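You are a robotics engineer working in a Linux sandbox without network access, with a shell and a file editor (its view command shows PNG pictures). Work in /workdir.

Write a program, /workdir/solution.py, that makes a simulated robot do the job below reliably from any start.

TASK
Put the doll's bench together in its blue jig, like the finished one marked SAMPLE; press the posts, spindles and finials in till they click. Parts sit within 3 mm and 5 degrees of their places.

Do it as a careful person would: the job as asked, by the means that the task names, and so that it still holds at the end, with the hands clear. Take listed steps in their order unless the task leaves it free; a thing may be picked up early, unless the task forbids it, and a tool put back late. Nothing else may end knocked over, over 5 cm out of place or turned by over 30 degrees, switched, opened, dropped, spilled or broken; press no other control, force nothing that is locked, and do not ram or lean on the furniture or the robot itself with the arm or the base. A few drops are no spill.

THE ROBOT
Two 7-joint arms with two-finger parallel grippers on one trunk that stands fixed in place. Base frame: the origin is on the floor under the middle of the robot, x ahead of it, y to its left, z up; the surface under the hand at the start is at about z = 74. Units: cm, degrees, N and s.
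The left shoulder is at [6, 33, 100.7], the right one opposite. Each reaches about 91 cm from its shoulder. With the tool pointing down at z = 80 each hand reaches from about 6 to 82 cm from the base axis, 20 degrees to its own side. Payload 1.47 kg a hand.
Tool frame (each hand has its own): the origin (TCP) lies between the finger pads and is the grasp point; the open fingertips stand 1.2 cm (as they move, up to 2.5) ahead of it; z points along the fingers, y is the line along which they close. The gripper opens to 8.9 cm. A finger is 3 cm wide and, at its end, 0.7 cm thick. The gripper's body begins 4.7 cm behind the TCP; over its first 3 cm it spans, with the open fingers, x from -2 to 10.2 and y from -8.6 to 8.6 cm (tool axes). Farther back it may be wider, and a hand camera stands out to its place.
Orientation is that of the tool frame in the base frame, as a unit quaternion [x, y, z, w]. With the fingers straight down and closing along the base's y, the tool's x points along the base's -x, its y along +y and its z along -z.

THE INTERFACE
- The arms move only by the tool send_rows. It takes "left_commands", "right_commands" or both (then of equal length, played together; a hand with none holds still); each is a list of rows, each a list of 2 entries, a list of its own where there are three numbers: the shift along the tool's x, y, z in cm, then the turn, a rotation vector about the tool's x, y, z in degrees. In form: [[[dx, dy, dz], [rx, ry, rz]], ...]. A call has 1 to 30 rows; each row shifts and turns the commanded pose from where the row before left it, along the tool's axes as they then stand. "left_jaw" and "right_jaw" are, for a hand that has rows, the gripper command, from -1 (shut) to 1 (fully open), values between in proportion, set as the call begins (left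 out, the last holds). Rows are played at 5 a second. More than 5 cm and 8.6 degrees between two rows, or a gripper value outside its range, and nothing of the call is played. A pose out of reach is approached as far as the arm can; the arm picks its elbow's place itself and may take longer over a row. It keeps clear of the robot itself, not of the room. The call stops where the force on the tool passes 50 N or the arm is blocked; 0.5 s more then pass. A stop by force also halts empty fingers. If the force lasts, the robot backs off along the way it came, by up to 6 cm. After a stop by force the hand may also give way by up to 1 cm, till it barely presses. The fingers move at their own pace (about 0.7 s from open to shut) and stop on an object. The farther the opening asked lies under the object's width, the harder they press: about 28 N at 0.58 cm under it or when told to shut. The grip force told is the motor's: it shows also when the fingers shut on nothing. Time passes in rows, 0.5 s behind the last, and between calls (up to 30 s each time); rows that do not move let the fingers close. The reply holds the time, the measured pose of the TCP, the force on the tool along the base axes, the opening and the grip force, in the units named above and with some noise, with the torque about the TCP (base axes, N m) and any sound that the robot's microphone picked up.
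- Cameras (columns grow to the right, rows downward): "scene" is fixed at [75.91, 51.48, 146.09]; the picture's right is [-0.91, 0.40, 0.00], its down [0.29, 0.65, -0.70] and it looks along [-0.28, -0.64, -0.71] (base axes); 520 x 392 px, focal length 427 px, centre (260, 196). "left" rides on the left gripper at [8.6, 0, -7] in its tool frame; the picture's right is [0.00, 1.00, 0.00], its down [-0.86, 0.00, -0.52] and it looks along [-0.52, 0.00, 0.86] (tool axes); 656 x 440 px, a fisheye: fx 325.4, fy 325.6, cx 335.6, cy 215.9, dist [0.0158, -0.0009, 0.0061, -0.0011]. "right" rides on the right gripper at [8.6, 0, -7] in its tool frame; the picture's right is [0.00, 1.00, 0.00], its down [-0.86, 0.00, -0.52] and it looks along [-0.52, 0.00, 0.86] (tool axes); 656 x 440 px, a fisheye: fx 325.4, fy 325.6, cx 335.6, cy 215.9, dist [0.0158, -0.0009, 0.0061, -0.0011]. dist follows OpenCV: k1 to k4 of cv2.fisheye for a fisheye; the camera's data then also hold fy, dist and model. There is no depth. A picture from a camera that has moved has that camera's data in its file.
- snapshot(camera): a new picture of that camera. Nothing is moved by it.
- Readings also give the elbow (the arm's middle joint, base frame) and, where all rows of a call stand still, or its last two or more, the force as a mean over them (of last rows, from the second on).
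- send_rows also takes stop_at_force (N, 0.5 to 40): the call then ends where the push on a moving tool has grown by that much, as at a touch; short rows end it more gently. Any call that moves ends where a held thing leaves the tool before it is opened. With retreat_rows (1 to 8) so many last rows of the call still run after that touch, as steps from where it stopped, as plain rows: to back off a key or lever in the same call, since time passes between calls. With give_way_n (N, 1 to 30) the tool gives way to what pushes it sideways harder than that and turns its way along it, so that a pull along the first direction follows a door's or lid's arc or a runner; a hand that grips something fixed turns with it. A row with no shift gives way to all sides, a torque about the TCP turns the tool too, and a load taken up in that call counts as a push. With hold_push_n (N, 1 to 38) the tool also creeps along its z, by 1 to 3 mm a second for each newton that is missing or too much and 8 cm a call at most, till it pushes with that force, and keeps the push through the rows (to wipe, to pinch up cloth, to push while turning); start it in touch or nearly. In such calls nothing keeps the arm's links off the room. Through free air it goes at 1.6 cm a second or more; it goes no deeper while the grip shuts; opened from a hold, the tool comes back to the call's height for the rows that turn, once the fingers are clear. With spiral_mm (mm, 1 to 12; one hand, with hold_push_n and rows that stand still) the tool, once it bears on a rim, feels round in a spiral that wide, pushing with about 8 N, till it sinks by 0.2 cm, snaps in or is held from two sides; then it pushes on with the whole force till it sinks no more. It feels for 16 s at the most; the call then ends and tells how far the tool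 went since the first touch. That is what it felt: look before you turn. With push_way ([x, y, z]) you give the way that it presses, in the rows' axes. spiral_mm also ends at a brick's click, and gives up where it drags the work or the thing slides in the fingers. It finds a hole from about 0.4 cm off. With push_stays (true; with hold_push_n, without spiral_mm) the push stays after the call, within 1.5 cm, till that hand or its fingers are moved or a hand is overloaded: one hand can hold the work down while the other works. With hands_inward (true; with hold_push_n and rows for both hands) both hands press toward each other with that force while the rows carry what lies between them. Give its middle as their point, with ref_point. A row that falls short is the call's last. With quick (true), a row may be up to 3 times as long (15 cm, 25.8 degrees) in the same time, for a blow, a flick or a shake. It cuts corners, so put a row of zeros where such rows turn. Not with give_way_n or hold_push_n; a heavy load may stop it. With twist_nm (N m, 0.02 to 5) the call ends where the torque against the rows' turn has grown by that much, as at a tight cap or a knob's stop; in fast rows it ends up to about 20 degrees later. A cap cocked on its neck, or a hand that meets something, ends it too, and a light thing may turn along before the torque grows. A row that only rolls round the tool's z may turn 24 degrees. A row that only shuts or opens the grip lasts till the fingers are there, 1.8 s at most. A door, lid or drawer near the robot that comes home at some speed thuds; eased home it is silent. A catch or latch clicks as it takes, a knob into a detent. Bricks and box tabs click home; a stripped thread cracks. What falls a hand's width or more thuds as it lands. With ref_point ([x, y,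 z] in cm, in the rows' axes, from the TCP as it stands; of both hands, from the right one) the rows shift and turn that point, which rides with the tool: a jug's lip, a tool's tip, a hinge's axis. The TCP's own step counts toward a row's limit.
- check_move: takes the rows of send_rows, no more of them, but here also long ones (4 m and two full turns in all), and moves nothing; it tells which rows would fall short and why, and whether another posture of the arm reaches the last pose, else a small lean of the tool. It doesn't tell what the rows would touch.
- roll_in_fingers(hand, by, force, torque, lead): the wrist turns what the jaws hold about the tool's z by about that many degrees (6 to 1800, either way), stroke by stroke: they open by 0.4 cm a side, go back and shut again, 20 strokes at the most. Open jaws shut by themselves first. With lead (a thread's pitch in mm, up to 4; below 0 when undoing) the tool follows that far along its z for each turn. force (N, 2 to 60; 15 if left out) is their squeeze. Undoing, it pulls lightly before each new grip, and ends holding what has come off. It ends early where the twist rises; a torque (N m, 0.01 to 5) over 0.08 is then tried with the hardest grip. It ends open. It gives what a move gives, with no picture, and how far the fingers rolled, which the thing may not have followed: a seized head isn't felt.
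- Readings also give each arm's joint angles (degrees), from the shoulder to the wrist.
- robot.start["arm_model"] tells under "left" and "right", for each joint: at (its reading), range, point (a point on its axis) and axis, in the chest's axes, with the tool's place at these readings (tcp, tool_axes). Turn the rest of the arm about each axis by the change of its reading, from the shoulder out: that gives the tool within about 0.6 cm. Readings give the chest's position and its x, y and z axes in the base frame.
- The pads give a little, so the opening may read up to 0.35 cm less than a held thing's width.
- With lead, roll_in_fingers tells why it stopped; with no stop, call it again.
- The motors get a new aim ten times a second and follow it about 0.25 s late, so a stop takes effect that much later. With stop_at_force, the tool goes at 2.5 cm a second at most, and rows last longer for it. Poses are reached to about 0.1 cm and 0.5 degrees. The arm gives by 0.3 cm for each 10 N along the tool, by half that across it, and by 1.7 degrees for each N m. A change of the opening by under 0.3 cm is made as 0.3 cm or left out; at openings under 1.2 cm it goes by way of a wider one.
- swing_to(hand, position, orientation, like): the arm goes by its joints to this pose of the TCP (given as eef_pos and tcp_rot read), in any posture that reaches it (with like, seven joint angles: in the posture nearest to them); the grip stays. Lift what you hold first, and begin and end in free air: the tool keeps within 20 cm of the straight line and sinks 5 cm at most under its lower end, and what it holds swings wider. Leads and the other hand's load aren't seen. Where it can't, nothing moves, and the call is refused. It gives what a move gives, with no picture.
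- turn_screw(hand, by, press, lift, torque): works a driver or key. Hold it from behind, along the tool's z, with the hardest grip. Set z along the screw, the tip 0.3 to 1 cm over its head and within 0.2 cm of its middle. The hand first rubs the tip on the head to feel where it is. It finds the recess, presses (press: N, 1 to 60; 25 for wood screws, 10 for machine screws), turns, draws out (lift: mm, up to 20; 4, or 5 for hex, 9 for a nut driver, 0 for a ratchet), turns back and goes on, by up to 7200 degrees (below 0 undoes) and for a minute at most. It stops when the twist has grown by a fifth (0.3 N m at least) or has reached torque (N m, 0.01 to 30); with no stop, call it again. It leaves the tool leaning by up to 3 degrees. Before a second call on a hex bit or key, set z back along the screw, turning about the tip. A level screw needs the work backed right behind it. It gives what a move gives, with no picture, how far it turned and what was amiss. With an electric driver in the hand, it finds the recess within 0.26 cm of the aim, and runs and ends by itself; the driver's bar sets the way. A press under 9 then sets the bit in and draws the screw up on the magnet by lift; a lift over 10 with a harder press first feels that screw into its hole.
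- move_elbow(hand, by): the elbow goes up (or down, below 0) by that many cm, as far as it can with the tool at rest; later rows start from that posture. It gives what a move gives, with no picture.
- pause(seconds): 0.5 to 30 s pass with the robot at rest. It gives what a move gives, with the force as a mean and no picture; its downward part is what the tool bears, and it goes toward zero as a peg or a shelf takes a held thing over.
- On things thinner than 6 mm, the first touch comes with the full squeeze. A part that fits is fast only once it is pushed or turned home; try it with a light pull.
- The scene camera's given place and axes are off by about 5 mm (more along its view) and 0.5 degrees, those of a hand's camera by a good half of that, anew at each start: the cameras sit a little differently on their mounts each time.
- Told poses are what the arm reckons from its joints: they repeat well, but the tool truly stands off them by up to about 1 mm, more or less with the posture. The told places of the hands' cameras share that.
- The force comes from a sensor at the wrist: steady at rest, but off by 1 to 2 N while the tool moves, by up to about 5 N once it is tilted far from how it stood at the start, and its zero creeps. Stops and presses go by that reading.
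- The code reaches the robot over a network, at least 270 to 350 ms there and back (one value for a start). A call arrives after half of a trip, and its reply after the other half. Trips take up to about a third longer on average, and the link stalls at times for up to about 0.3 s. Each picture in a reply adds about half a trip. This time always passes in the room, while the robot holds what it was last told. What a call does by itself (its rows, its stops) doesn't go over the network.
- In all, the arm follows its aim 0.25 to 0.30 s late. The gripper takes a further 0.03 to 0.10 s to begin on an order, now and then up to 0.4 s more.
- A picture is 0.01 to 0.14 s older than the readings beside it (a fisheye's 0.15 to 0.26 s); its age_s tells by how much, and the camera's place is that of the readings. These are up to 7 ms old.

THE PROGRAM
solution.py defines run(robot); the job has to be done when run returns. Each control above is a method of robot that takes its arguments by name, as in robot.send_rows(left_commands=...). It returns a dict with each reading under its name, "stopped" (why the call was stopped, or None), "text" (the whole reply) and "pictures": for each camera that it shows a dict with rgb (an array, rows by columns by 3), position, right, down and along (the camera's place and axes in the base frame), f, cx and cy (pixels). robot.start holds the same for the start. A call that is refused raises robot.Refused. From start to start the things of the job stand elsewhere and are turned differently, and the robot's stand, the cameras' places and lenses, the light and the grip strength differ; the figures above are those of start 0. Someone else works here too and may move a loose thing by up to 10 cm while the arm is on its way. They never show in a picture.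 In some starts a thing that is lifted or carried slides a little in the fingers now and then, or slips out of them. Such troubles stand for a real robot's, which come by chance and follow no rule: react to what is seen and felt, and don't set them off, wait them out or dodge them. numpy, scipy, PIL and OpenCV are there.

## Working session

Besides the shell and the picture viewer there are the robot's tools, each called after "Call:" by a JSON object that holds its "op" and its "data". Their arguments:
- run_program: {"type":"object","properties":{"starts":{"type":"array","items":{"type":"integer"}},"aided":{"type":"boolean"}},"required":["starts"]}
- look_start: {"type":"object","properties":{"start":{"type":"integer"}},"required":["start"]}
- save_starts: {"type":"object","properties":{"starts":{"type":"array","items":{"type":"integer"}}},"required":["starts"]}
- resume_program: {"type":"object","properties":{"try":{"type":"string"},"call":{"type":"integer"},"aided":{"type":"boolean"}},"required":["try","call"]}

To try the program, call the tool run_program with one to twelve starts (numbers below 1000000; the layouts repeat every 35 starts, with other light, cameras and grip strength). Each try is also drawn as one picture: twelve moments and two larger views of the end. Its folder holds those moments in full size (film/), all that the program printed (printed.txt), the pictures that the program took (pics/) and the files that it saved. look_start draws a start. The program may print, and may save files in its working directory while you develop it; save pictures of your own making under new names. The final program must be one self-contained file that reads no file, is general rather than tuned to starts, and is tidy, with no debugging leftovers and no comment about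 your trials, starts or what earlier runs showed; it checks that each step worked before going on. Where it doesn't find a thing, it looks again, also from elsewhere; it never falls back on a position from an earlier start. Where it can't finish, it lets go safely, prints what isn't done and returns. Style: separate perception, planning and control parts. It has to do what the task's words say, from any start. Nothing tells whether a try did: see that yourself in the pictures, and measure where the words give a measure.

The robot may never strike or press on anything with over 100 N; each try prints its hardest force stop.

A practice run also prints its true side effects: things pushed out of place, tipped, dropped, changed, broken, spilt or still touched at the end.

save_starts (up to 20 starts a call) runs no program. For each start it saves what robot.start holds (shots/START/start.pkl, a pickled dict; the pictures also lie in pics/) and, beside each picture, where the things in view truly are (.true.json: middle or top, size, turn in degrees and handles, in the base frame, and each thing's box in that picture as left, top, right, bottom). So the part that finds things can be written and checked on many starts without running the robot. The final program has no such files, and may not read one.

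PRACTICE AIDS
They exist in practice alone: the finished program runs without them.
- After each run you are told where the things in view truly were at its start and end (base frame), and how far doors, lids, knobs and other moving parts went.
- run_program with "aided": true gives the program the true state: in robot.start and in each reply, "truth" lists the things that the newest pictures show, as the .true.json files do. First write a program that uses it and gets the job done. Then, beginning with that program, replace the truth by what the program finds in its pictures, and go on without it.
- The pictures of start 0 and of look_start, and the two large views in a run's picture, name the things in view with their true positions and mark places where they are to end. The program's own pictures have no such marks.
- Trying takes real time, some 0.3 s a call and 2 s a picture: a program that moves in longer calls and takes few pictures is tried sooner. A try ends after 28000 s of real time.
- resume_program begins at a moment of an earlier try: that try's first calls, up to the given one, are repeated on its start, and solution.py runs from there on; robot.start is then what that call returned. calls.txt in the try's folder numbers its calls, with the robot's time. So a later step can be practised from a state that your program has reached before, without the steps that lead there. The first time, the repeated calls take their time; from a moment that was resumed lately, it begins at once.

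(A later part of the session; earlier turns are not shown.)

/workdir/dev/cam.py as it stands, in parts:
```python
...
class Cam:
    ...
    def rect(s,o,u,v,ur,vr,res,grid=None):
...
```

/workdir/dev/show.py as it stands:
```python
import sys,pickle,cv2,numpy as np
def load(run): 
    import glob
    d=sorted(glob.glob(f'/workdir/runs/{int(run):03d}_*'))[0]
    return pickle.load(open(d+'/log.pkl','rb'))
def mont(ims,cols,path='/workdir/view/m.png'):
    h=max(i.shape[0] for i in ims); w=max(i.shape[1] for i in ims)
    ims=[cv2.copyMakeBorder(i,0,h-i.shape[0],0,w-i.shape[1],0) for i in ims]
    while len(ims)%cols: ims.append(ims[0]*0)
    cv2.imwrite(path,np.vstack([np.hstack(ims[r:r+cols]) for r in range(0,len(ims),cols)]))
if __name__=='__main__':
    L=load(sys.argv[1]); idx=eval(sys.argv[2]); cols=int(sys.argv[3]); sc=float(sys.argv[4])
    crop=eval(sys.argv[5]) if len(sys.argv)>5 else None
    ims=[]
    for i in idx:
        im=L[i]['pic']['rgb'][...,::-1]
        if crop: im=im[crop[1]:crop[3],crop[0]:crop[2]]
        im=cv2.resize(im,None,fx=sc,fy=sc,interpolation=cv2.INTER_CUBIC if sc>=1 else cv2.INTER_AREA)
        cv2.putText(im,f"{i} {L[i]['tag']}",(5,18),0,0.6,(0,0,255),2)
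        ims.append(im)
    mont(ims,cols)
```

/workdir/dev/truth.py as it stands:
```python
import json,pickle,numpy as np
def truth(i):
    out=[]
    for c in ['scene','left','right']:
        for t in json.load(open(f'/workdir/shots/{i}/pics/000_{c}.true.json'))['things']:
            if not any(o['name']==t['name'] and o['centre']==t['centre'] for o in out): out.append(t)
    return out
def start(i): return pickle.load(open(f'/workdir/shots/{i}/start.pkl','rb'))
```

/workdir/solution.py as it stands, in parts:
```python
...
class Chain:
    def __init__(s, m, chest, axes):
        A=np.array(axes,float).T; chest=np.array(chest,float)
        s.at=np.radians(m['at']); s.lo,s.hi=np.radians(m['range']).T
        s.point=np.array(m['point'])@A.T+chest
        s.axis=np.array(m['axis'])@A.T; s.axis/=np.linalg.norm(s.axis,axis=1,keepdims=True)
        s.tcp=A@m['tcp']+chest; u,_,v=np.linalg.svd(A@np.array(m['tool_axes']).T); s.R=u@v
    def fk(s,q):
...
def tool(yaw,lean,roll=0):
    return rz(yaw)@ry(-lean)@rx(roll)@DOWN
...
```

```bash
mkdir -p /workdir/src && cd /workdir/src && cat > a_geo.py <<'E'
"""Assembles the doll's bench in its jig: legs, seat, posts, spindles, crest rail, finials.

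The file has five parts: geometry, perception, planning, control and the job itself.
Lengths are in cm, angles in degrees, and poses are 4 x 4 matrices in the base frame.
"""
from dataclasses import dataclass, field

import cv2
import numpy as np
from scipy.optimize import least_squares
from scipy.spatial.transform import Rotation

# ======================================================================================
# Geometry
# ======================================================================================

X, Y, Z = np.eye(3)


def unit(v):
    v = np.asarray(v, float)
    return v / np.maximum(np.linalg.norm(v, axis=-1, keepdims=True), 1e-12)


def turn(vector):
    """Rotation matrix of a rotation vector in degrees."""
    return Rotation.from_rotvec(np.asarray(vector, float), degrees=True).as_matrix()


def turn_vector(rotation):
    return Rotation.from_matrix(rotation).as_rotvec(degrees=True)


def pose(position=(0, 0, 0), rotation=np.eye(3)):
    frame = np.eye(4)
    frame[:3, :3], frame[:3, 3] = rotation, position
    return frame


def inverse(frame):
    return pose(-frame[:3, :3].T @ frame[:3, 3], frame[:3, :3].T)


def place(frame, points):
    """Points given in a frame, expressed in that frame's parent."""
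    return np.asarray(points, float) @ frame[:3, :3].T + frame[:3, 3]


def shifted(frame, by):
    return pose(frame[:3, 3] + by, frame[:3, :3])


def heading(angle):
    return np.array([np.cos(np.radians(angle)), np.sin(np.radians(angle)), 0.0])


def bearing(vector):
    return np.degrees(np.arctan2(vector[1], vector[0]))


def angle_between(a, b):
    return np.degrees(np.arccos(np.clip(unit(a) @ unit(b), -1, 1)))


def turn_onto(a, b):
    """The smallest rotation that takes direction a to direction b."""
    axis = np.cross(a, b)
    if np.linalg.norm(axis) < 1e-9:
        axis = np.cross(a, X if abs(unit(a)[0]) < 0.9 else Y)
    return turn(unit(axis) * angle_between(a, b))


def axes_from(y, z):
    """Rotation whose second and third columns are y and z."""
    z = unit(z)
    y = unit(y - (y @ z) * z)
    return np.column_stack([np.cross(y, z), y, z])


def distance(a, b):
    """How far two poses lie apart: (cm, degrees)."""
    return (np.linalg.norm(a[:3, 3] - b[:3, 3]),
            np.linalg.norm(turn_vector(a[:3, :3].T @ b[:3, :3])))


def between(a, b, step=4.5, step_angle=7.5):
    """Evenly spaced poses from a (left out) to b."""
    span, angle = distance(a, b)
    count = max(1, int(np.ceil(max(span / step, angle / step_angle))))
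    swing = turn_vector(a[:3, :3].T @ b[:3, :3])
    return [pose(a[:3, 3] + (b[:3, 3] - a[:3, 3]) * t, a[:3, :3] @ turn(swing * t))
            for t in np.arange(1, count + 1) / count]


def pointing(azimuth, lean=0.0):
    """Tool rotation with level jaws: fingers lean towards the azimuth, camera behind them."""
    return turn(Z * azimuth) @ turn(-Y * lean) @ np.diag([-1.0, 1.0, -1.0])


E
cat > c_plan.py <<'E'
# ======================================================================================
# Planning
# ======================================================================================

WRIST_BACK, WRIST_OFFSET = 24.7, 7.6    # from the TCP back to the wrist, and across to joint 6
STRETCH = 63.9                          # longest usable span from shoulder to joint 6
ROLL_LIMIT = 148.0                      # beyond this angle of joint 7 the arm throws its elbow


class Chain:
    """Kinematics of one arm, for many poses at once."""

    def __init__(self, model, chest, chest_axes):
        axes = np.array(chest_axes, float).T
        self.rest = np.radians(model["at"])
        self.low, self.high = np.radians(model["range"]).T + np.radians([[5], [-5]])
        self.points = np.array(model["point"]) @ axes.T + chest
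        self.axes = unit(np.array(model["axis"]) @ axes.T)
        self.tcp = axes @ model["tcp"] + chest
        self.tool = Rotation.from_matrix(axes @ np.array(model["tool_axes"]).T).as_matrix()
        self.shoulder = self.points[0]
        self.skews = [np.cross(np.eye(3), axis) for axis in self.axes]

    def forward(self, joints):
        """TCP positions and rotations, and a point on and the direction of each joint's axis."""
        count = len(joints)
        rotation, offset = np.tile(np.eye(3), (count, 1, 1)), np.zeros((count, 3))
        points, axes = np.zeros((2, count, 7, 3))
        for j, skew in enumerate(self.skews):
            points[:, j] = rotation @ self.points[j] + offset
            axes[:, j] = rotation @ self.axes[j]
            angle = (joints[:, j] - self.rest[j])[:, None, None]
            rotation = rotation @ (np.eye(3) + np.sin(angle) * skew
                                   + (1 - np.cos(angle)) * (skew @ skew))
            offset = points[:, j] - rotation @ self.points[j]
        return rotation @ self.tcp + offset, rotation @ self.tool, points, axes

    def descend(self, poses, joints, rounds, elbow_freedom=1.0):
        """Damped least squares from the given joints: the joints reached and the misses."""
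        weight = np.array([1, 1, elbow_freedom, 1, 1, 1, 1])
        for _ in range(rounds):
            position, rotation, points, axes = self.forward(joints)
            twist = Rotation.from_matrix(poses[:, :3, :3] @ rotation.transpose(0, 2, 1))
            miss = np.hstack([(poses[:, :3, 3] - position) / 30, twist.as_rotvec()])
            slopes = np.concatenate([np.cross(axes, position[:, None] - points) / 30, axes], 2)
            slopes = slopes * weight[:, None]
            gram = slopes.transpose(0, 2, 1) @ slopes + 5e-4 * np.eye(6)
            step = (slopes @ np.linalg.solve(gram, miss[..., None]))[..., 0] * weight
            step *= np.minimum(1, 0.4 / np.maximum(np.abs(step).max(1, keepdims=True), 1e-9))
            joints = np.clip(joints + step, self.low, self.high)
        return joints, 30 * np.linalg.norm(miss, axis=1)

    def span(self, poses):
        """Shortest distance from the shoulder to joint 6 with the tool at these poses."""
        along = poses[..., :3, 2]
        to_shoulder = self.shoulder - poses[..., :3, 3] + WRIST_BACK * along
        across = to_shoulder - (to_shoulder * along).sum(-1, keepdims=True) * along
        return np.linalg.norm(to_shoulder - WRIST_OFFSET * unit(across), axis=-1)

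    def postures(self, poses):
        """An elbow-up posture for each pose and its strain (infinite where there is none)."""
        poses = np.asarray(poses)
        joints, strain = np.zeros((len(poses), 7)), np.full(len(poses), np.inf)
        span = self.span(poses)
        near = np.flatnonzero(span < STRETCH)
        if not len(near):
            return joints, strain
        wrist = poses[near, :3, 3] - WRIST_BACK * poses[near, :3, 2] - self.shoulder
        seeds = np.tile(np.radians([0, 20, 0, 100, 0, 50, 0]), (3, len(near), 1))
        seeds[..., 0] = np.arctan2(wrist[:, 1], wrist[:, 0]) * np.sign(self.axes[0, 2])
        seeds[..., 6] = np.radians([[-110], [0], [110]])
        found, miss = self.descend(np.tile(poses[near], (3, 1, 1)), seeds.reshape(-1, 7), 26, 0.3)
        size = np.degrees(np.abs(found))
        cost = (size[:, 6] / 150) ** 4 + (size[:, 4] / 110) ** 4 + (size[:, 2] / 40) ** 2
        cost += np.maximum(size[:, 3] - 145, 0) / 20
        cost[(miss > 0.3) | (size[:, 6] > ROLL_LIMIT) | (size[:, 4] > 130)] = np.inf
        best = cost.reshape(3, -1).argmin(0) * len(near) + np.arange(len(near))
        joints[near] = found[best]
        strain[near] = cost[best] + (np.maximum(span[near] - 58, 0) / 5) ** 2
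        return joints, strain

    def follows(self, joints, path):
        """Whether the arm, starting from these joints, keeps to the path with its wrist in range."""
        joints = joints[None]
        roll = max(abs(joints[0, 6]) + 0.05, np.radians(ROLL_LIMIT + 6))
        for frame in path:
            joints, miss = self.descend(frame[None], joints, 5)
            if miss[0] > 0.8 or abs(joints[0, 6]) > roll or abs(joints[0, 4]) > np.radians(150):
                return False
        return True

    def drawn_in(self, frame):
        """The pose, moved level towards the shoulder until it is within reach."""
        inward = unit((self.shoulder - frame[:3, 3]) * [1, 1, 0])
        for _ in range(6):
            frame = shifted(frame, inward * max(self.span(frame) - STRETCH + 0.3, 0))
        return frame


@dataclass
class Solid:
    """An obstacle: a box with half sizes, swollen by a radius."""
    frame: np.ndarray
    half: np.ndarray
    radius: float = 0.0

    def distances(self, points):
        excess = np.abs((points - self.frame[:3, 3]) @ self.frame[:3, :3]) - self.half
        outside = np.linalg.norm(np.maximum(excess, 0), axis=-1)
        return outside + np.minimum(excess.max(-1), 0) - self.radius


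def box_skin(low, high, spacing, margin=0.0):
    """Points (x, y, z, margin) all over the faces of a box."""
    counts = [max(2, int(np.ceil((b - a) / spacing)) + 1) for a, b in zip(low, high)]
    index = np.indices(counts).reshape(3, -1).T
    index = index[((index == 0) | (index == np.array(counts) - 1)).any(1)]
    points = low + index / (np.array(counts) - 1) * np.subtract(high, low)
    return np.column_stack([points, np.full(len(points), margin)])


def fingertip(gap):
    """How far the fingertips stand ahead of the TCP at this opening."""
    return np.sqrt(5.5 ** 2 - (gap / 2 - 0.9) ** 2) - 3.0


def gripper_skin(gap):
    """Balls (x, y, z, radius) in the tool frame that cover the gripper and its camera."""
    tip, pad = fingertip(gap), gap / 2
    knuckle = np.linspace([0, pad + 1.0, tip - 4.6, 1.0],
                          [0, 5.2 + 0.35 * gap, -4.3 - 0.3 * gap, 1.1], 5)
    finger = np.vstack([box_skin([-1.55, pad, tip - 1.0], [1.55, pad + 0.75, tip], 0.65),
                        box_skin([-1.55, pad, tip - 5.0], [1.55, pad + 1.5, tip - 1.0], 0.8),
                        knuckle + [0.6, 0, 0, 0], knuckle - [0.6, 0, 0, 0]])
    return np.vstack([finger, finger * [1, -1, 1, 1],
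                      box_skin([-1.6, -4.6, -10], [2.7, 4.6, -5.5], 1.3, 1.0),
                      box_skin([-2.3, -3.6, -16], [2.3, 3.6, -10], 2.2, 1.9),
                      [[-4.3, y, z, 2.0] for y in (-1, 1) for z in (-9.3, -11.8)],
                      [[9.6, 0, -8.5, 2.7], [6.5, 0, -10.8, 1.6]],
                      [[0, 0, -18, 5.6], [0, 0, -22, 5.6], [0, 0, -26, 6.5]]])


def clearances(poses, skin, obstacles):
    """For each tool pose, the smallest distance from the balls of the skin to any obstacle."""
    poses = np.asarray(poses)
    points = skin[:, :3] @ poses[:, :3, :3].transpose(0, 2, 1) + poses[:, None, :3, 3]
    least = np.full(len(poses), np.inf)
    for solid in obstacles:
        near = solid.distances(poses[:, :3, 3]) < 32
        if near.any():
            least[near] = np.minimum(least[near], (solid.distances(points[near]) - skin[:, 3]).min(1))
    return least


def wrist_turns(start, goal, count):
    """The two ways of turning the tool from one rotation to another, the shorter first."""
    tilts, spins = [], []
    for rotation in (start, goal):
        tilt = turn_onto(-Z, rotation[:, 2])
        tilts.append(turn_vector(tilt))
        spins.append(bearing(-(tilt.T @ rotation)[:, 0]))
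    short = (spins[1] - spins[0] + 180) % 360 - 180
    for spin in (short, short - np.copysign(360, short)):
        steps = max(count, int((abs(spin) + np.linalg.norm(tilts[1] - tilts[0])) / 7.5) + 1)
        yield [turn(tilts[0] + (tilts[1] - tilts[0]) * t) @ pointing(spins[0] + spin * t)
               for t in np.arange(steps + 1) / steps]


def find_route(chain, joints, start, goal, skin, obstacles):
    """Poses that lead from start to goal clear of the obstacles, or None."""
    ends = clearances([start, goal], skin, obstacles)
    count = int(distance(start, goal)[0] / 4) + 1
    top = max(start[2, 3], goal[2, 3])
    levels = [(start[2, 3], goal[2, 3])] + [(top + up, top + up) for up in (0, 3, 6, 10, 15, 21, 28)]
    for rotations in wrist_turns(start[:3, :3], goal[:3, :3], count):
        for first, last in levels:
            line = np.linspace([*start[:2, 3], first], [*goal[:2, 3], last], len(rotations))
            corners = [start] + [chain.drawn_in(pose(*p)) for p in zip(line, rotations)] + [goal]
            path = [start]
            for corner in corners[1:]:
                if max(distance(path[-1], corner)) > 1e-3:
                    path += between(path[-1], corner)
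            fine = [start] + [p for a, b in zip(path, path[1:]) for p in between(a, b, 1.5, 4)]
            moved = np.array([[sum(distance(p, end) * np.array([1, 0.1])) for end in (start, goal)]
                              for p in fine])
            wanted = np.minimum((ends - 0.15 + 0.12 * np.maximum(moved - 4, 0)).min(1), 2.0)
            if (clearances(fine, skin, obstacles) >= wanted).all() and chain.follows(joints, path[1:]):
                return path[1:]
    return None


E
cat > d_ctl.py <<'E'
# ======================================================================================
# Control
# ======================================================================================

FULL_OPENING = 8.9
STILL = [[0.0, 0.0, 0.0], [0.0, 0.0, 0.0]]


class Setback(Exception):
    """A step did not work out, and may be tried again after a new look."""


class Hand:
    """One arm with its gripper and camera."""

    def __init__(self, robot, side):
        start = robot.start
        self.robot, self.side = robot, side
        self.chain = Chain(start["arm_model"][side], np.array(start["chest position"]),
                           start["chest axes"])
        self.mount = np.eye(4)      # where the camera truly sits, in its told frame
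        self.load = None
        self.clicked = False
        self._read(start)
        self.aim = self.pose        # the commanded pose, from which the next row counts

    def _read(self, reply):
        def reading(name):
            return np.array(reply[f"{self.side}_{name}"], float)
        self.pose = pose(reading("eef_pos"), Rotation.from_quat(reading("tcp_rot")).as_matrix())
        self.joints = np.radians(reading("joint angles"))
        self.gap = float(reading("finger_gap"))
        self.force = reading("mean force" if f"{self.side}_mean force" in reply else "contact_force")
        self.clicked |= "click" in reply["text"].lower()

    def _send(self, path, gap, options):
        """Plays at most 30 poses as rows; returns why the call was stopped, or None."""
        frames = [self.aim] + path
        steps = [inverse(a) @ b for a, b in zip(frames, path)]
        rows = [[s[:3, 3].round(5).tolist(), turn_vector(s[:3, :3]).round(5).tolist()] for s in steps]
        if gap is not None:
            options = {**options, f"{self.side}_jaw": float(np.clip(2 * gap / FULL_OPENING - 1, -1, 1))}
        reply = self.robot.send_rows(**{f"{self.side}_commands": rows}, **options)
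        self._read(reply)
        stopped = reply["stopped"]
        self.aim = path[-1]
        if stopped and "row's line" in stopped:
            fine = [p for a, b in zip(frames, path) for p in [a] + between(a, b, 0.02)]
            self.aim = min(fine, key=lambda p: np.linalg.norm(p[:3, 3] - self.pose[:3, 3]))
        elif stopped:
            self.aim = self.pose
        TRACE(self, reply, path, options)
        return stopped

    def play(self, path, gap=None, **options):
        for first in range(0, len(path), 30):
            stopped = self._send(path[first:first + 30], gap, options)
            if stopped:
                return stopped
        return None

    def go(self, path, gap=None):
        """Follows a path through free air and makes sure of having arrived."""
        stopped = self.play(path + path[-1:], gap)
        if not stopped and (np.array(distance(self.pose, self.aim)) > (0.25, 0.9)).any():
            stopped = self.play(path[-1:] * 3)
        if stopped:
            raise Setback(f"the {self.side} hand was stopped: {stopped}")
        if (np.array(distance(self.pose, self.aim)) > (0.5, 1.8)).any():
            self.aim = self.pose
            raise Setback(f"the {self.side} hand fell short of its aim")

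    def line(self, goal, step=4.5, gap=None):
        self.go(between(self.aim, goal, step), gap)

    def touch(self, goal, force, step=0.4):
        """Moves straight to the goal, but no farther than to a touch; True if it touched."""
        stopped = self.play(between(self.aim, goal, step), stop_at_force=force)
        if stopped and "held thing left" in stopped:
            raise Setback("the part slipped out of the fingers")
        return bool(stopped)

    def grip(self, gap):
        self.play([self.aim], gap)

    def weigh(self):
        """The mean force on the resting tool."""
        self.play([self.aim] * 4)
        return self.force

    def look(self):
        return View(self.robot.snapshot(camera=self.side)["pictures"][self.side], self.mount)


E
cat > ../dev/trace.py <<'E'
import pickle
LOG=[]; VERBOSE=True
def TRACE(h,reply,path,options):
    if VERBOSE:
        e=h.pose[:3,3]-h.aim[:3,3]; a=turn_vector(h.pose[:3,:3]@h.aim[:3,:3].T)
        extra={k:v for k,v in reply.items() if not k.startswith(('left','right','chest','text','time','pictures','stopped','truth'))}
        print('   %s t%.1f n%d p%s e%s a%s F%s g%.2f q%s'%(h.side[0],reply['time'],len(path),h.pose[:3,3].round(2),e.round(2),a.round(1),h.force.round(1),h.gap,np.degrees(h.joints).round().astype(int)),{k:v for k,v in options.items()} or '',(reply['stopped'] or '')[:90],extra or '')
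def keep(h,tag):
    o=h.robot.snapshot(camera=h.side)
    LOG.append(dict(tag=tag,cam=h.side,pic=o['pictures'][h.side],T={x.side:x.pose for x in HANDS},gap=h.gap,truth=o.get('truth')))
    return o
def dump(): pickle.dump(LOG,open('log.pkl','wb'))
HANDS=[]
np.set_printoptions(suppress=True,linewidth=200)
E
cat > ../dev/e4.py <<'E'
def run(robot):
    try: main(robot)
    finally: dump()
def main(robot):
    L,R=Hand(robot,'left'),Hand(robot,'right'); HANDS.extend([L,R])
    obs=[Solid(pose([60,0,80]),np.array([20,60,4.3]))]
    def travel(h,goal,gap=None,obs=obs):
        path=find_route(h.chain,h.joints,h.aim,goal,gripper_skin(h.gap),obs)
        h.go(path,gap)
    travel(R,pose([40,-45,102],pointing(-60)))
    # profiles
    def show(h,o,name,at,rot,z,zup):
        travel(h,pose([*at,92],rot),3.0); h.line(pose([*at,z],rot)); keep(h,name+' rack'); h.grip(0); print(name,'gap',h.gap)
        T0=h.aim
        h.line(pose([*at,86],rot),1); h.line(pose([*at,93],rot))
        s=1 if h is L else -1
        travel(h,pose([48,s*4,zup],pointing(-90*s if 0 else 0+s*15,0)))
        travel(o,pose([48,-s*3.5,zup-9.5],turn(Z*s*90)@turn(-Y*121)@turn(Z*180)@pointing(0))) if 0 else None
        keep(h,name+' own'); return T0
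    # side views with a level camera, camera on the near side
    for h,at,name,az in ((L,(55,11),'leg',20),(L,(68,15),'post',20),(R,(68,-25.5),'spindle',-30)):
        rot=pointing(az,0)
        travel(h,pose([*at,92],rot),3.0); h.line(pose([*at,84.6],rot)); keep(h,name+' rack'); h.grip(0); print(name,'gap',h.gap)
        h.line(pose([*at,87],rot),1); h.line(pose([*at,95],rot))
        o=R if h is L else L; s=1 if h is L else -1
        travel(h,pose([42,s*2,100],pointing(s*90)))
        keep(h,name+' own')
        # observer: camera level with the rod's middle, 11 cm away
        rot2=pointing(s*90,59)
        cam=np.array([42,s*2-s*14,94.5]); p=cam-rot2@[8.6,0,-7]
        print(p)
        rot2=pointing(s*60,59); cam=np.array([42,s*2,94.3])-heading(s*60)*17; p=cam-rot2@[8.6,0,-7]; print(p,o.chain.postures([pose(p,rot2)]))
        rot2=turn(Z*s*90)@turn(-Y*100)@turn(Z*180)@pointing(0); cam=np.array([42,s*2,94.3])-rot2@[-0.52,0,0.86]*17; p=cam-rot2@[8.6,0,-7]; print(p,o.chain.postures([pose(p,rot2)]))
        travel(h,pose([*at,95],rot)); h.line(pose([*at,87],rot)); h.touch(pose([*at,84.6],rot),4); h.grip(3); h.line(pose([*at,92],rot))
        travel(h,pose([40,s*45,102],pointing(s*60)))
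E
cd .. && cat src/a_geo.py src/c_plan.py src/d_ctl.py dev/trace.py dev/e4.py > solution.py && cat > dev/lib.py <<'E'
import glob
for f in sorted(glob.glob('/workdir/src/[a-e]*.py')): exec(compile(open(f).read(),f,'exec'))
from truth import truth,start
from show import load,mont
np.set_printoptions(suppress=True,linewidth=200,precision=3)
E
cd dev && python3 -c "
from lib import *
import time
s=start(0)
for side in ('left','right'):
    ch=Chain(s['arm_model'][side],np.array(s['chest position']),s['chest axes'])
    for p in ([64.3,0,86],[64.3,-16,86],[70,0,96]):
      P=[pose(p,pointing(a,l)) for l in (-90,-60,-30,0,15,30,60) for a in range(-180,180,30)]
      t=time.time(); q,c=ch.postures(P); print(side,p,round(time.time()-t,2)); 
      if side=='left': print(np.where(np.isfinite(c),np.degrees(q[:,6]),999).reshape(7,-1).round().astype(int))
print(len(gripper_skin(3)))
"
```

```text
left [64.3, 0, 86] 0.02
[[ 999  142  999  999  999  999  999  999  999 -142  999   -1]
 [ -40  124  119  999  999  999  999  999 -118 -123   41   -1]
 [  62   90  109  999  999  999  999  999 -110  -91  -63   -1]
 [  29   59   89  118  148  999  999 -119  -90  -60  -30    0]
 [ 999   53   78  106  138  999 -139 -107  -79  -54  999  999]
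 [ 999  999   70   89  116  999 -117  -89  -70  999  999  999]
 [ 999  999   62   56   45  999  -45  -56  -61  999  999  999]]
left [64.3, -16, 86] 0.01
[[ 147  999  999  999  999  999  999  999  999 -138  -31    5]
 [ 114  999  999  999  999  999  999  999  999 -112   59   29]
 [  63  999  999  999  999  999  999  999  999  -72  -38   19]
 [ 999  999  999  999  999  999  999  999  999  999  999  999]
 [ 999  999  999  999  999  999  999  999  999  999  999  999]
 [ 999  999  999  107  140  999 -116  999  999  999  999  999]
 [ 999  999  999   68   53  999  -65  999  999  999  999  999]]
left [70, 0, 96] 0.01
[[ 999  131  999  999  999  999  999  999  999 -127  999   -1]
 [ 110  107  999  999  999  999  999  999  999 -107 -109   -3]
 [  45   76  999  999  999  999  999  999  999  -80  -52   -5]
 [ 999  999  999  999  999  999  999  999  999  999  999  999]
 [ 999  999  999  999  141  999 -147 -116  999  999  999  999]
 [ 999  999  999   99  127  999 -134 -103  999  999  999  999]
 [ 999  999  999   73   71 -129  -70  -73  999  999  999  999]]
right [64.3, 0, 86] 0.02
right [64.3, -16, 86] 0.02
right [70, 0, 96] 0.01
515
```

```bash
cd /workdir && cat > dev/e4.py <<'E'
def run(robot):
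    try: main(robot)
    finally: dump()
def main(robot):
    L,R=Hand(robot,'left'),Hand(robot,'right'); HANDS.extend([L,R])
    obs=[Solid(pose([60,0,80]),np.array([20,60,4.3]))]
    def travel(h,goal,gap=None,obs=obs):
        path=find_route(h.chain,h.joints,h.aim,goal,gripper_skin(h.gap),obs)
        h.go(path,gap)
    travel(R,pose([40,-45,102],pointing(-60)))
    for h,at,name,az,z in ((L,(55,11),'leg',30,84.3),(L,(68,15),'post',30,84.5),(R,(68,-25.5),'spindle',-50,84.8)):
        rot=pointing(az,0)
        travel(h,pose([*at,92],rot),3.0); h.line(pose([*at,z],rot)); keep(h,name+' rack'); h.grip(0); print(name,'gap',h.gap)
        h.line(pose([*at,87],rot),1); h.line(pose([*at,96],rot)); keep(h,name+' own')
        o=R if h is L else L; s=1 if h is L else -1
        travel(h,pose([60,s*6,94],pointing(s*90,-75)))
        travel(o,pose([60,-s*4,96.5],pointing(-s*90,-25)),8.9)
        keep(o,name+' side'); keep(h,name+' own')
        o.line(shifted(o.aim,[3,0,0])); keep(o,name+' side')
        travel(o,pose([40,-s*45,102],pointing(-s*60)))
        travel(h,pose([*at,96],rot)); h.line(pose([*at,87],rot)); h.touch(pose([*at,z],rot),4); h.grip(3); h.line(pose([*at,92],rot))
        travel(h,pose([40,s*45,102],pointing(s*60)))
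    travel(R,pose([56.5,-44,88],pointing(-90,-25)),8.9); R.line(pose([56.5,-44,78],pointing(-90,-25))); keep(R,'finial'); R.line(pose([56.5,-44,88],pointing(-90,-25)))
    # calibration views of the jig
    for h,s in ((R,-1),(L,1)):
        for az,lean,d in ((60,0,14),(120,-20,13),(180,-30,13),(270,-10,14),(180,-25,22),(90,15,16)):
            rot=pointing(s*az,lean); cam=np.array([62.5,-8,78.4])-rot@unit([-0.38,0,0.92])*(d+4); g=h.chain.drawn_in(pose(cam-rot@[8.6,0,-7],rot))
            if not np.isfinite(h.chain.postures([g])[1][0]) or clearances([g],gripper_skin(8.9),[Solid(pose([60,0,76]),np.array([20,60,2.4]))])[0]<1.5: print('skip'); continue
            ob=[Solid(pose([60,0,76]),np.array([20,60,2.4])),Solid(pose([60,22,80]),np.array([10,12,4.3])),Solid(pose([68,-34,80]),np.array([1,10,4.3]))]
            if clearances([g],gripper_skin(8.9),ob)[0]<1: print('skip2'); continue
            travel(h,g,8.9,ob); keep(h,'calib')
        travel(h,pose([40,s*45,102],pointing(s*60)),None,ob)
E
cat src/a_geo.py src/c_plan.py src/d_ctl.py dev/trace.py dev/e4.py > solution.py
```

```text
(no output)
```

Call:
{"op": "run_program", "data": {"starts": [0]}}

```text
start 0: the program crashed; ended at 144 s after 73 calls; force stops 0; side effects: none; picture: runs/008_start0/film.png
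truly, at the start (base frame, cm): blue leg jig middle [62.5, -8.0, 76.7], turned -90.0 degrees; doll bench leg middle [55.0, 24.2, 79.4], turned -90.0 degrees; doll bench leg middle [55.0, 19.8, 79.4], turned -90.0 degrees; doll bench leg middle [55.0, 15.4, 79.4], turned -90.0 degrees; doll bench leg middle [55.0, 11.0, 79.4], turned -90.0 degrees; doll bench seat middle [43.4, 0.6, 75.4], turned 103.0 degrees; crest rail middle [73.7, 6.2, 76.3], turned -81.0 degrees; pale back spindle middle [68.0, -25.5, 79.6], turned -90.0 degrees; pale back spindle middle [68.0, -29.9, 79.6], turned -90.0 degrees; pale back spindle middle [68.0, -34.3, 79.6], turned -90.0 degrees; pale back spindle middle [68.0, -38.7, 79.6], turned -90.0 degrees; pale back spindle middle [68.0, -43.1, 79.6], turned -90.0 degrees; thick back post middle [68.0, 21.0, 79.6], turned -90.0 degrees; thick back post middle [68.0, 15.0, 79.6], turned -90.0 degrees; acorn finial middle [56.5, -40.4, 75.7], turned -115.0 degrees; acorn finial middle [49.0, -17.4, 75.7], turned -109.0 degrees
truly, at the end (base frame, cm): blue leg jig middle [62.5, -8.0, 76.7], turned -90.0 degrees; doll bench leg middle [55.0, 24.2, 79.4], turned -90.0 degrees; doll bench leg middle [55.0, 19.8, 79.4], turned -90.0 degrees; doll bench leg middle [55.0, 15.4, 79.4], turned -90.0 degrees; doll bench leg middle [55.0, 10.9, 79.5], turned -90.0 degrees; doll bench seat middle [43.4, 0.6, 75.4], turned 103.0 degrees; crest rail middle [73.7, 6.2, 76.3], turned -81.0 degrees; pale back spindle middle [68.0, -25.6, 79.6], turned -91.0 degrees; pale back spindle middle [68.0, -29.9, 79.6], turned -90.0 degrees; pale back spindle middle [68.0, -34.3, 79.6], turned -90.0 degrees; pale back spindle middle [68.0, -38.7, 79.6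], turned -90.0 degrees; pale back spindle middle [68.0, -43.1, 79.6], turned -90.0 degrees; thick back post middle [68.0, 21.0, 79.6], turned -90.0 degrees; thick back post middle [68.0, 14.9, 79.6], turned -90.0 degrees; acorn finial middle [56.5, -40.4, 75.7], turned -115.0 degrees; acorn finial middle [49.0, -17.4, 75.7], turned -109.0 degrees
68.05 -25.61  84.79] e[ 0.05 -0.11 -0.01] a[-0.  -0.1 -0.1] F[ 0.4 -0.2  0.1] g0.77 q[ 149  -51 -125   83  -43   68 -100] {'stop_at_force': 4}  
   r t114.1 n1 p[ 68.07 -25.51  84.79] e[ 0.07 -0.01 -0.01] a[-0.  -0.1 -0.1] F[ 0.5 -0.2  0.1] g3.05 q[ 150  -51 -125   83  -43   68 -100] {'right_jaw': -0.3258426966292135}  
   r t115.6 n3 p[ 68.02 -25.51  92.01] e[ 0.02 -0.01  0.01] a[-0.  -0.1 -0.1] F[-0.1  0.1  0.1] g3.05 q[ 150  -46 -123   78  -39   76 -102]   
   r t118.4 n10 p[ 40.02 -45.   101.92] e[ 0.02  0.   -0.08] a[ 0.2 -0.1  0.1] F[ 0.2 -0.1  0.2] g3.05 q[  48  -42  -51  129  -32   82 -110]   
   r t121.1 n9 p[ 56.53 -44.04  87.94] e[ 0.03 -0.04 -0.06] a[-0.   0.1 -0.4] F[-0.4 -0.5  0. ] g8.88 q[ 102  -43 -112  106  -17   63  -95] {'right_jaw': 1.0}  
   r t122.7 n4 p[ 56.53 -44.09  77.95] e[ 0.03 -0.09 -0.05] a[-0.   0.1 -0.2] F[-0.4  0.   0.1] g8.88 q[ 108  -51 -122  108  -24   52  -95]   
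   r t124.9 n4 p[ 56.51 -44.07  87.97] e[ 0.01 -0.07 -0.03] a[-0.1 -0.  -0.3] F[ 0.   0.  -0.1] g8.88 q[ 102  -43 -112  106  -17   63  -95]   
   r t127.9 n10 p[63.4  -9.55 87.98] e[ 0.04 -0.05 -0.06] a[-0.   0.2 -0.3] F[-0.1  0.1 -0.1] g8.88 q[ 164  -48 -124   82  -40   71  -75] {'right_jaw': 1.0}  
   r t131.7 n12 p[ 60.09 -12.38  85.8 ] e[ 0.07 -0.08 -0.07] a[-0.   0.3  0.2] F[-0.2 -0.2 -0.1] g8.88 q[ 145  -34 -123  115  -25   33  -27] {'right_jaw': 1.0}  
   r t136.9 n19 p[56.4  -8.06 84.8 ] e[ 0.08 -0.06 -0.09] a[0.1 0.1 0. ] F[-0.3 -0.5  0.5] g8.88 q[ 156  -26 -126  123  -76   33   86] {'right_jaw': 1.0}  
   r t142.5 n26 p[ 61.86  -5.14 102.47] e[-0.64 -0.52 14.88] a[ 0.7 -1.6  9.9] F[ 0.6 -0.5  0. ] g8.88 q[176 -60 -92  57 -72 110 133] {'right_jaw': 1.0}  
   r t144.0 n3 p[ 61.8   -5.09 102.51] e[-0.7  -0.47 14.92] a[ 0.9 -1.7  9.9] F[ 0.  -0.4 -0. ] g8.88 q[175 -60 -92  57 -72 110 133]   
Traceback (most recent call last):
  File "solution.py", line 400, in run
    try: main(robot)
         ~~~~^^^^^^^
  File "solution.py", line 429, in main
    travel(h,g,8.9,ob); keep(h,'calib')
    ~~~~~~^^^^^^^^^^^^
  File "solution.py", line 407, in travel
    h.go(path,gap)
    ~~~~^^^^^^^^^^
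  File "solution.py", line 361, in go
    raise Setback(f"the {self.side} hand fell short of its aim")
<run_path>.Setback: the right hand fell short of its aim
```

```bash
cd /workdir && grep -E "^   l" runs/008_start0/printed.txt | cut -c1-135 | head -24; grep gap runs/008_start0/printed.txt; python3 dev/show.py 8 "[0,1,2,7,10,11,12,15,16]" 3 1
```

```text
   l t5.0 n7 p[54.99 10.98 91.96] e[-0.01 -0.02 -0.04] a[-0.   0.1  0. ] F[-0.2 -0.1  0.6] g2.95 q[  37   16  -14  106    4   59 -129] 
   l t6.5 n3 p[54.97 11.02 84.31] e[-0.03  0.02  0.01] a[ 0. -0.  0.] F[ 0.2 -0.2  0.5] g2.95 q[  35   22  -12  111    6   48 -130]   
   l t8.2 n1 p[54.97 11.04 84.3 ] e[-0.03  0.04  0.  ] a[ 0. -0.  0.] F[ 0.2 -0.2  0.4] g1.61 q[  35   22  -12  111    6   48 -130] {'l
   l t9.8 n4 p[54.95 11.07 87.03] e[-0.05  0.07  0.03] a[ 0. -0.  0.] F[-0.1 -0.1  0.3] g1.61 q[  35   19  -12  110    5   52 -129]   
   l t11.3 n3 p[55.02 11.02 96.09] e[0.02 0.02 0.09] a[ 0. -0.  0.] F[-0.1 -0.1  0. ] g1.61 q[  35   13  -12  102    3   65 -128]   
   l t16.7 n20 p[60.02  6.06 94.01] e[0.02 0.06 0.01] a[-0.1  0.   0.1] F[-0.4  0.8  0.7] g1.61 q[  11   29   -7  106   85   79 -133]  
   l t31.2 n20 p[54.99 10.99 96.02] e[-0.01 -0.01  0.02] a[-0.1 -0.   0.3] F[ 0.1 -0.2  0.5] g1.61 q[  35   13  -12  102    3   65 -128
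   l t32.7 n3 p[54.99 11.02 86.97] e[-0.01  0.02 -0.03] a[-0.1 -0.   0.3] F[ 0.1 -0.4  0.2] g1.61 q[  37   19  -14  110    6   52 -130]
   l t34.9 n7 p[54.98 10.98 84.3 ] e[-0.02 -0.02  0.  ] a[-0.1  0.1  0.3] F[-0.1 -0.1  1.4] g1.61 q[  36   22  -13  111    7   48 -130]
   l t36.1 n1 p[54.97 10.98 84.28] e[-0.03 -0.02 -0.02] a[-0.   0.1  0.1] F[ 0.  -0.1  0.7] g2.95 q[  36   22  -13  111    7   48 -130]
   l t37.6 n3 p[55.02 11.01 91.97] e[ 0.02  0.01 -0.03] a[-0.1 -0.   0.1] F[0.4 0.2 0.1] g2.95 q[  36   16  -13  106    4   59 -129]   
   l t40.8 n11 p[ 39.96  45.01 101.91] e[-0.04  0.01 -0.09] a[-0.2  0.3 -0.2] F[ 0.  -0.1  0.3] g2.95 q[  18  -27  -31  130  -14   74 -
   l t44.2 n12 p[67.96 14.99 91.96] e[-0.04 -0.01 -0.04] a[-0.1  0.2  0. ] F[ 0.  -0.3  0.6] g2.95 q[  28   39  -19   71   12   72 -140
   l t45.7 n3 p[67.95 15.   84.38] e[-0.05  0.   -0.12] a[-0.1  0.3  0. ] F[0.3 0.  0.4] g2.95 q[  28   43  -17   78   13   62 -141]   
   l t47.4 n1 p[67.98 15.   84.45] e[-0.02  0.   -0.05] a[-0.1  0.2  0. ] F[ 0.1 -0.   0.6] g1.49 q[  28   43  -17   78   13   62 -141]
   l t49.1 n4 p[67.97 14.98 86.94] e[-0.03 -0.02 -0.06] a[-0.1  0.2  0. ] F[ 0.2 -0.1  0.5] g1.49 q[  28   41  -17   76   12   65 -140]
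   l t50.6 n3 p[67.96 15.05 95.99] e[-0.04  0.05 -0.01] a[-0.1  0.2  0. ] F[0.1 0.4 0.1] g1.49 q[  28   38  -18   66   12   78 -140]   
   l t56.0 n20 p[59.95  6.01 93.95] e[-0.05  0.01 -0.05] a[-0.2  0.1  0.2] F[-0.9  1.   0.8] g1.49 q[   8   29   -3  106   84   77 -133
   l t71.3 n20 p[67.99 15.01 95.89] e[-0.01  0.01 -0.11] a[0.1 0.  0.1] F[0.3 0.1 0. ] g1.49 q[  26   38  -16   66   10   77 -139]   
   l t72.8 n3 p[67.94 14.95 86.86] e[-0.06 -0.05 -0.14] a[0.  0.  0.1] F[ 0.  -0.1  0. ] g1.49 q[  28   41  -17   76   12   64 -140]   
   l t75.0 n7 p[67.98 14.97 84.45] e[-0.02 -0.03 -0.05] a[0.  0.  0.3] F[0.8 0.4 1.1] g1.49 q[  27   42  -16   78   12   61 -140] {'sto
   l t76.3 n1 p[67.96 14.95 84.45] e[-0.04 -0.05 -0.05] a[ 0.  -0.1  0.1] F[0.6 0.  0.7] g3.05 q[  28   42  -16   78   12   61 -140] {'
   l t77.7 n3 p[67.92 14.98 91.93] e[-0.08 -0.02 -0.07] a[ 0.  -0.1  0.1] F[ 0.1  0.3 -0.2] g3.05 q[  28   39  -18   72   12   71 -140]
   l t81.1 n12 p[ 39.94  45.01 101.9 ] e[-0.06  0.01 -0.1 ] a[0.1 0.1 0.1] F[ 0.1 -0.3  0.3] g3.05 q[  18  -28  -31  130  -15   74 -126
leg gap 1.61
post gap 1.49
spindle gap 0.77
    h.go(path,gap)
```

View /workdir/view/m.png

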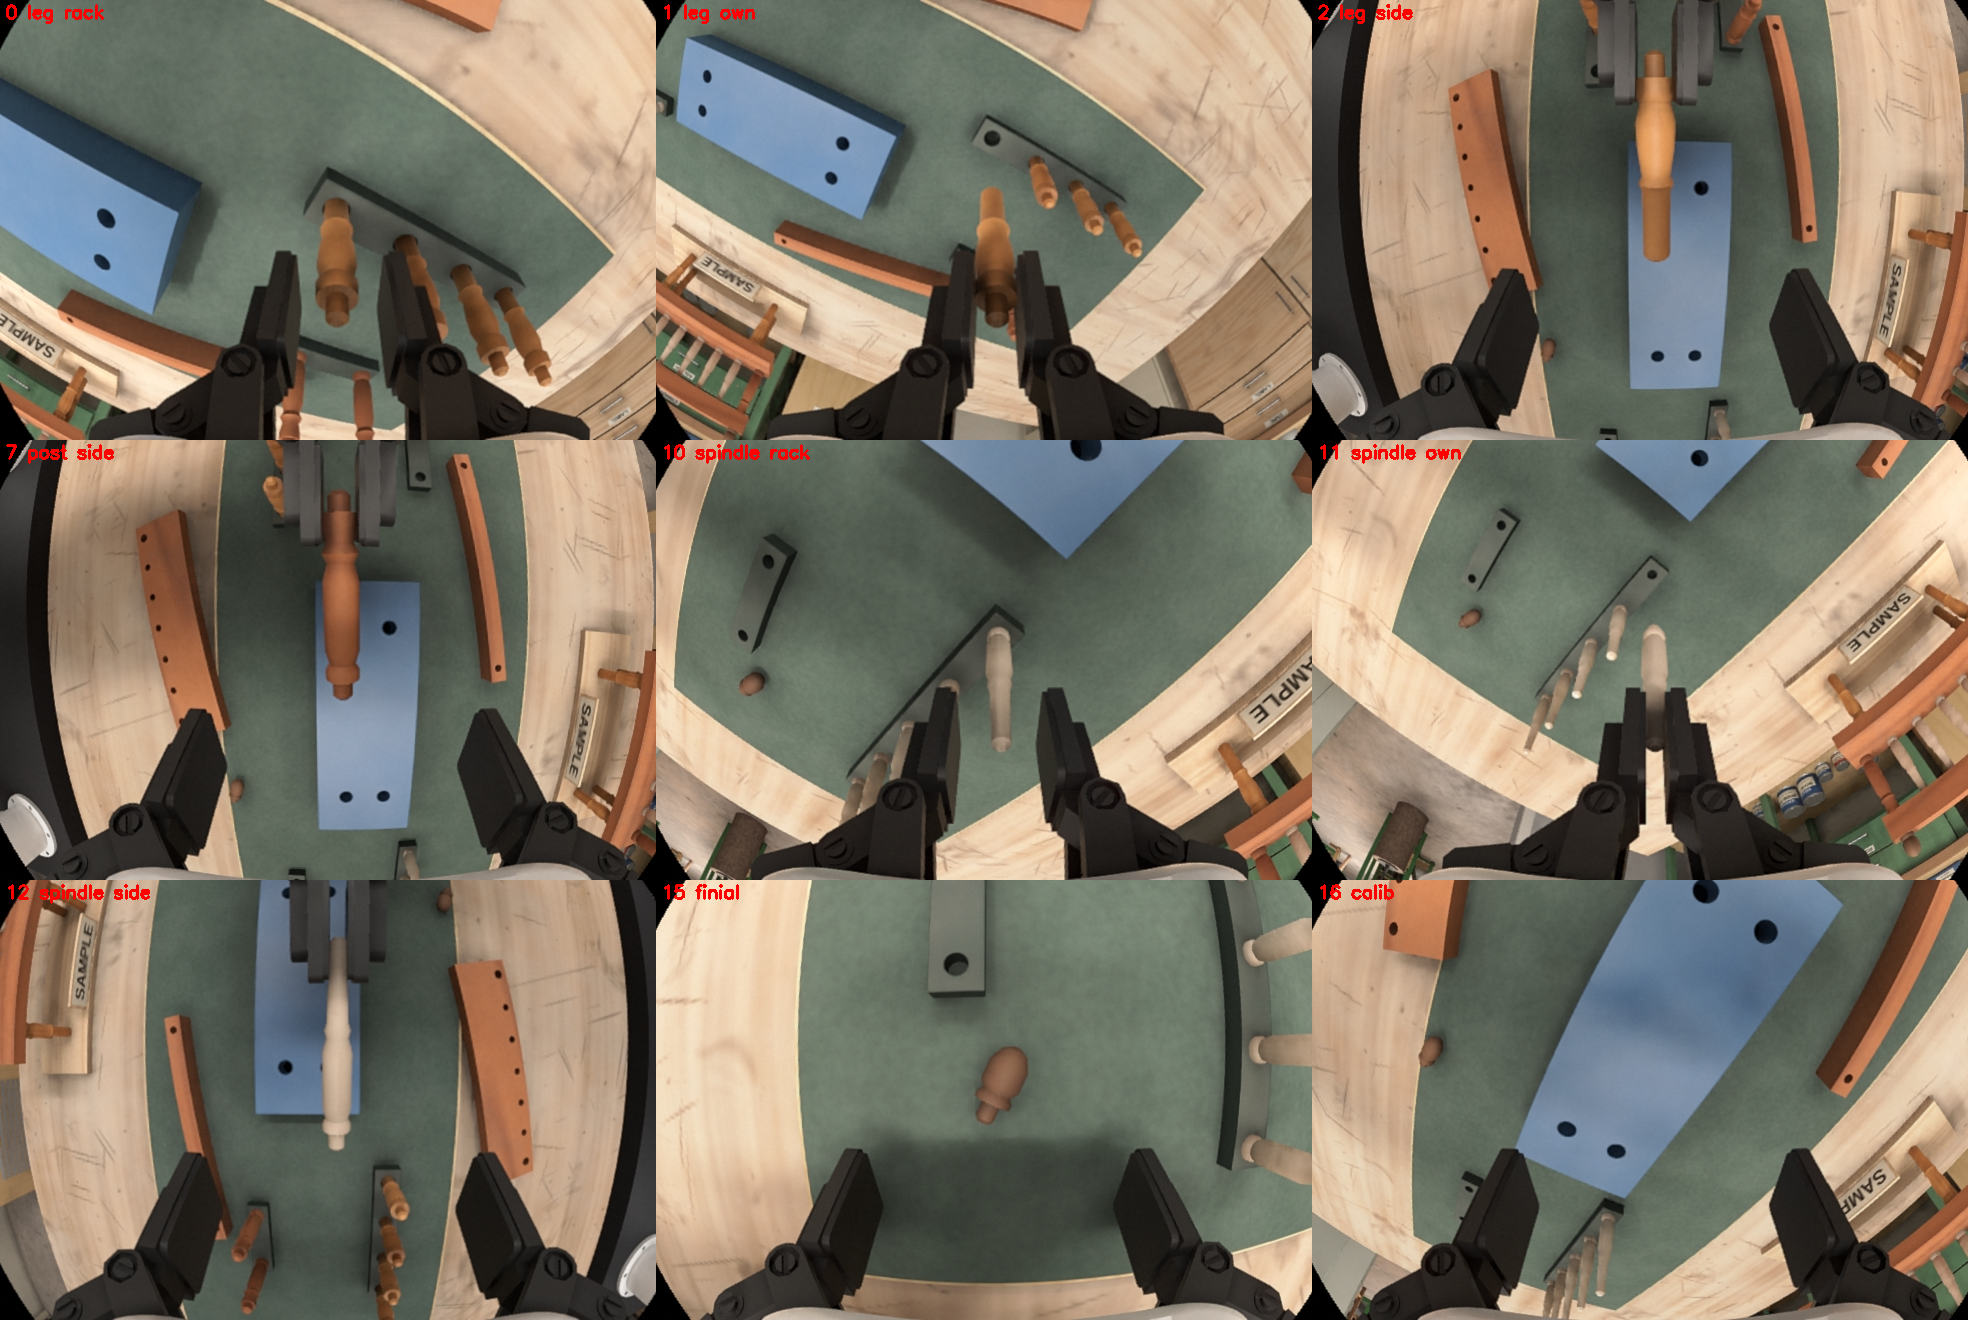

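```bash
cd /workdir/dev && python3 -c "
from lib import *; from cam import Cam
L=load(8); C=[Cam(l['pic']) for l in L]
ims=[]
for i,h,z in ((2,'left',84.3-75),(7,'left',84.5-75.2),(12,'right',84.8-75.2)):
    T=L[i]['T'][h]; ims.append(C[i].rect(T[:3,3]+T[:3,2]*z,T[:3,1],-T[:3,2],(-1.5,1.5),(-0.7,9.7),110,0.5))
t=np.radians(-115+90)
ims.append(C[15].rect([56.5,-40.4,75.72],[np.cos(t),np.sin(t),0],[-np.sin(t),np.cos(t),0],(-1.5,1.5),(-2.5,2.5),160,0.5)) 
ims.append(C[15].rect([56.5,-40.4,75.72],[np.cos(t),-np.sin(t),0],[np.sin(t),np.cos(t),0],(-1.5,1.5),(-2.5,2.5),160,0.5))
mont(ims[:4],4)
"
```

```text
(no output)
```

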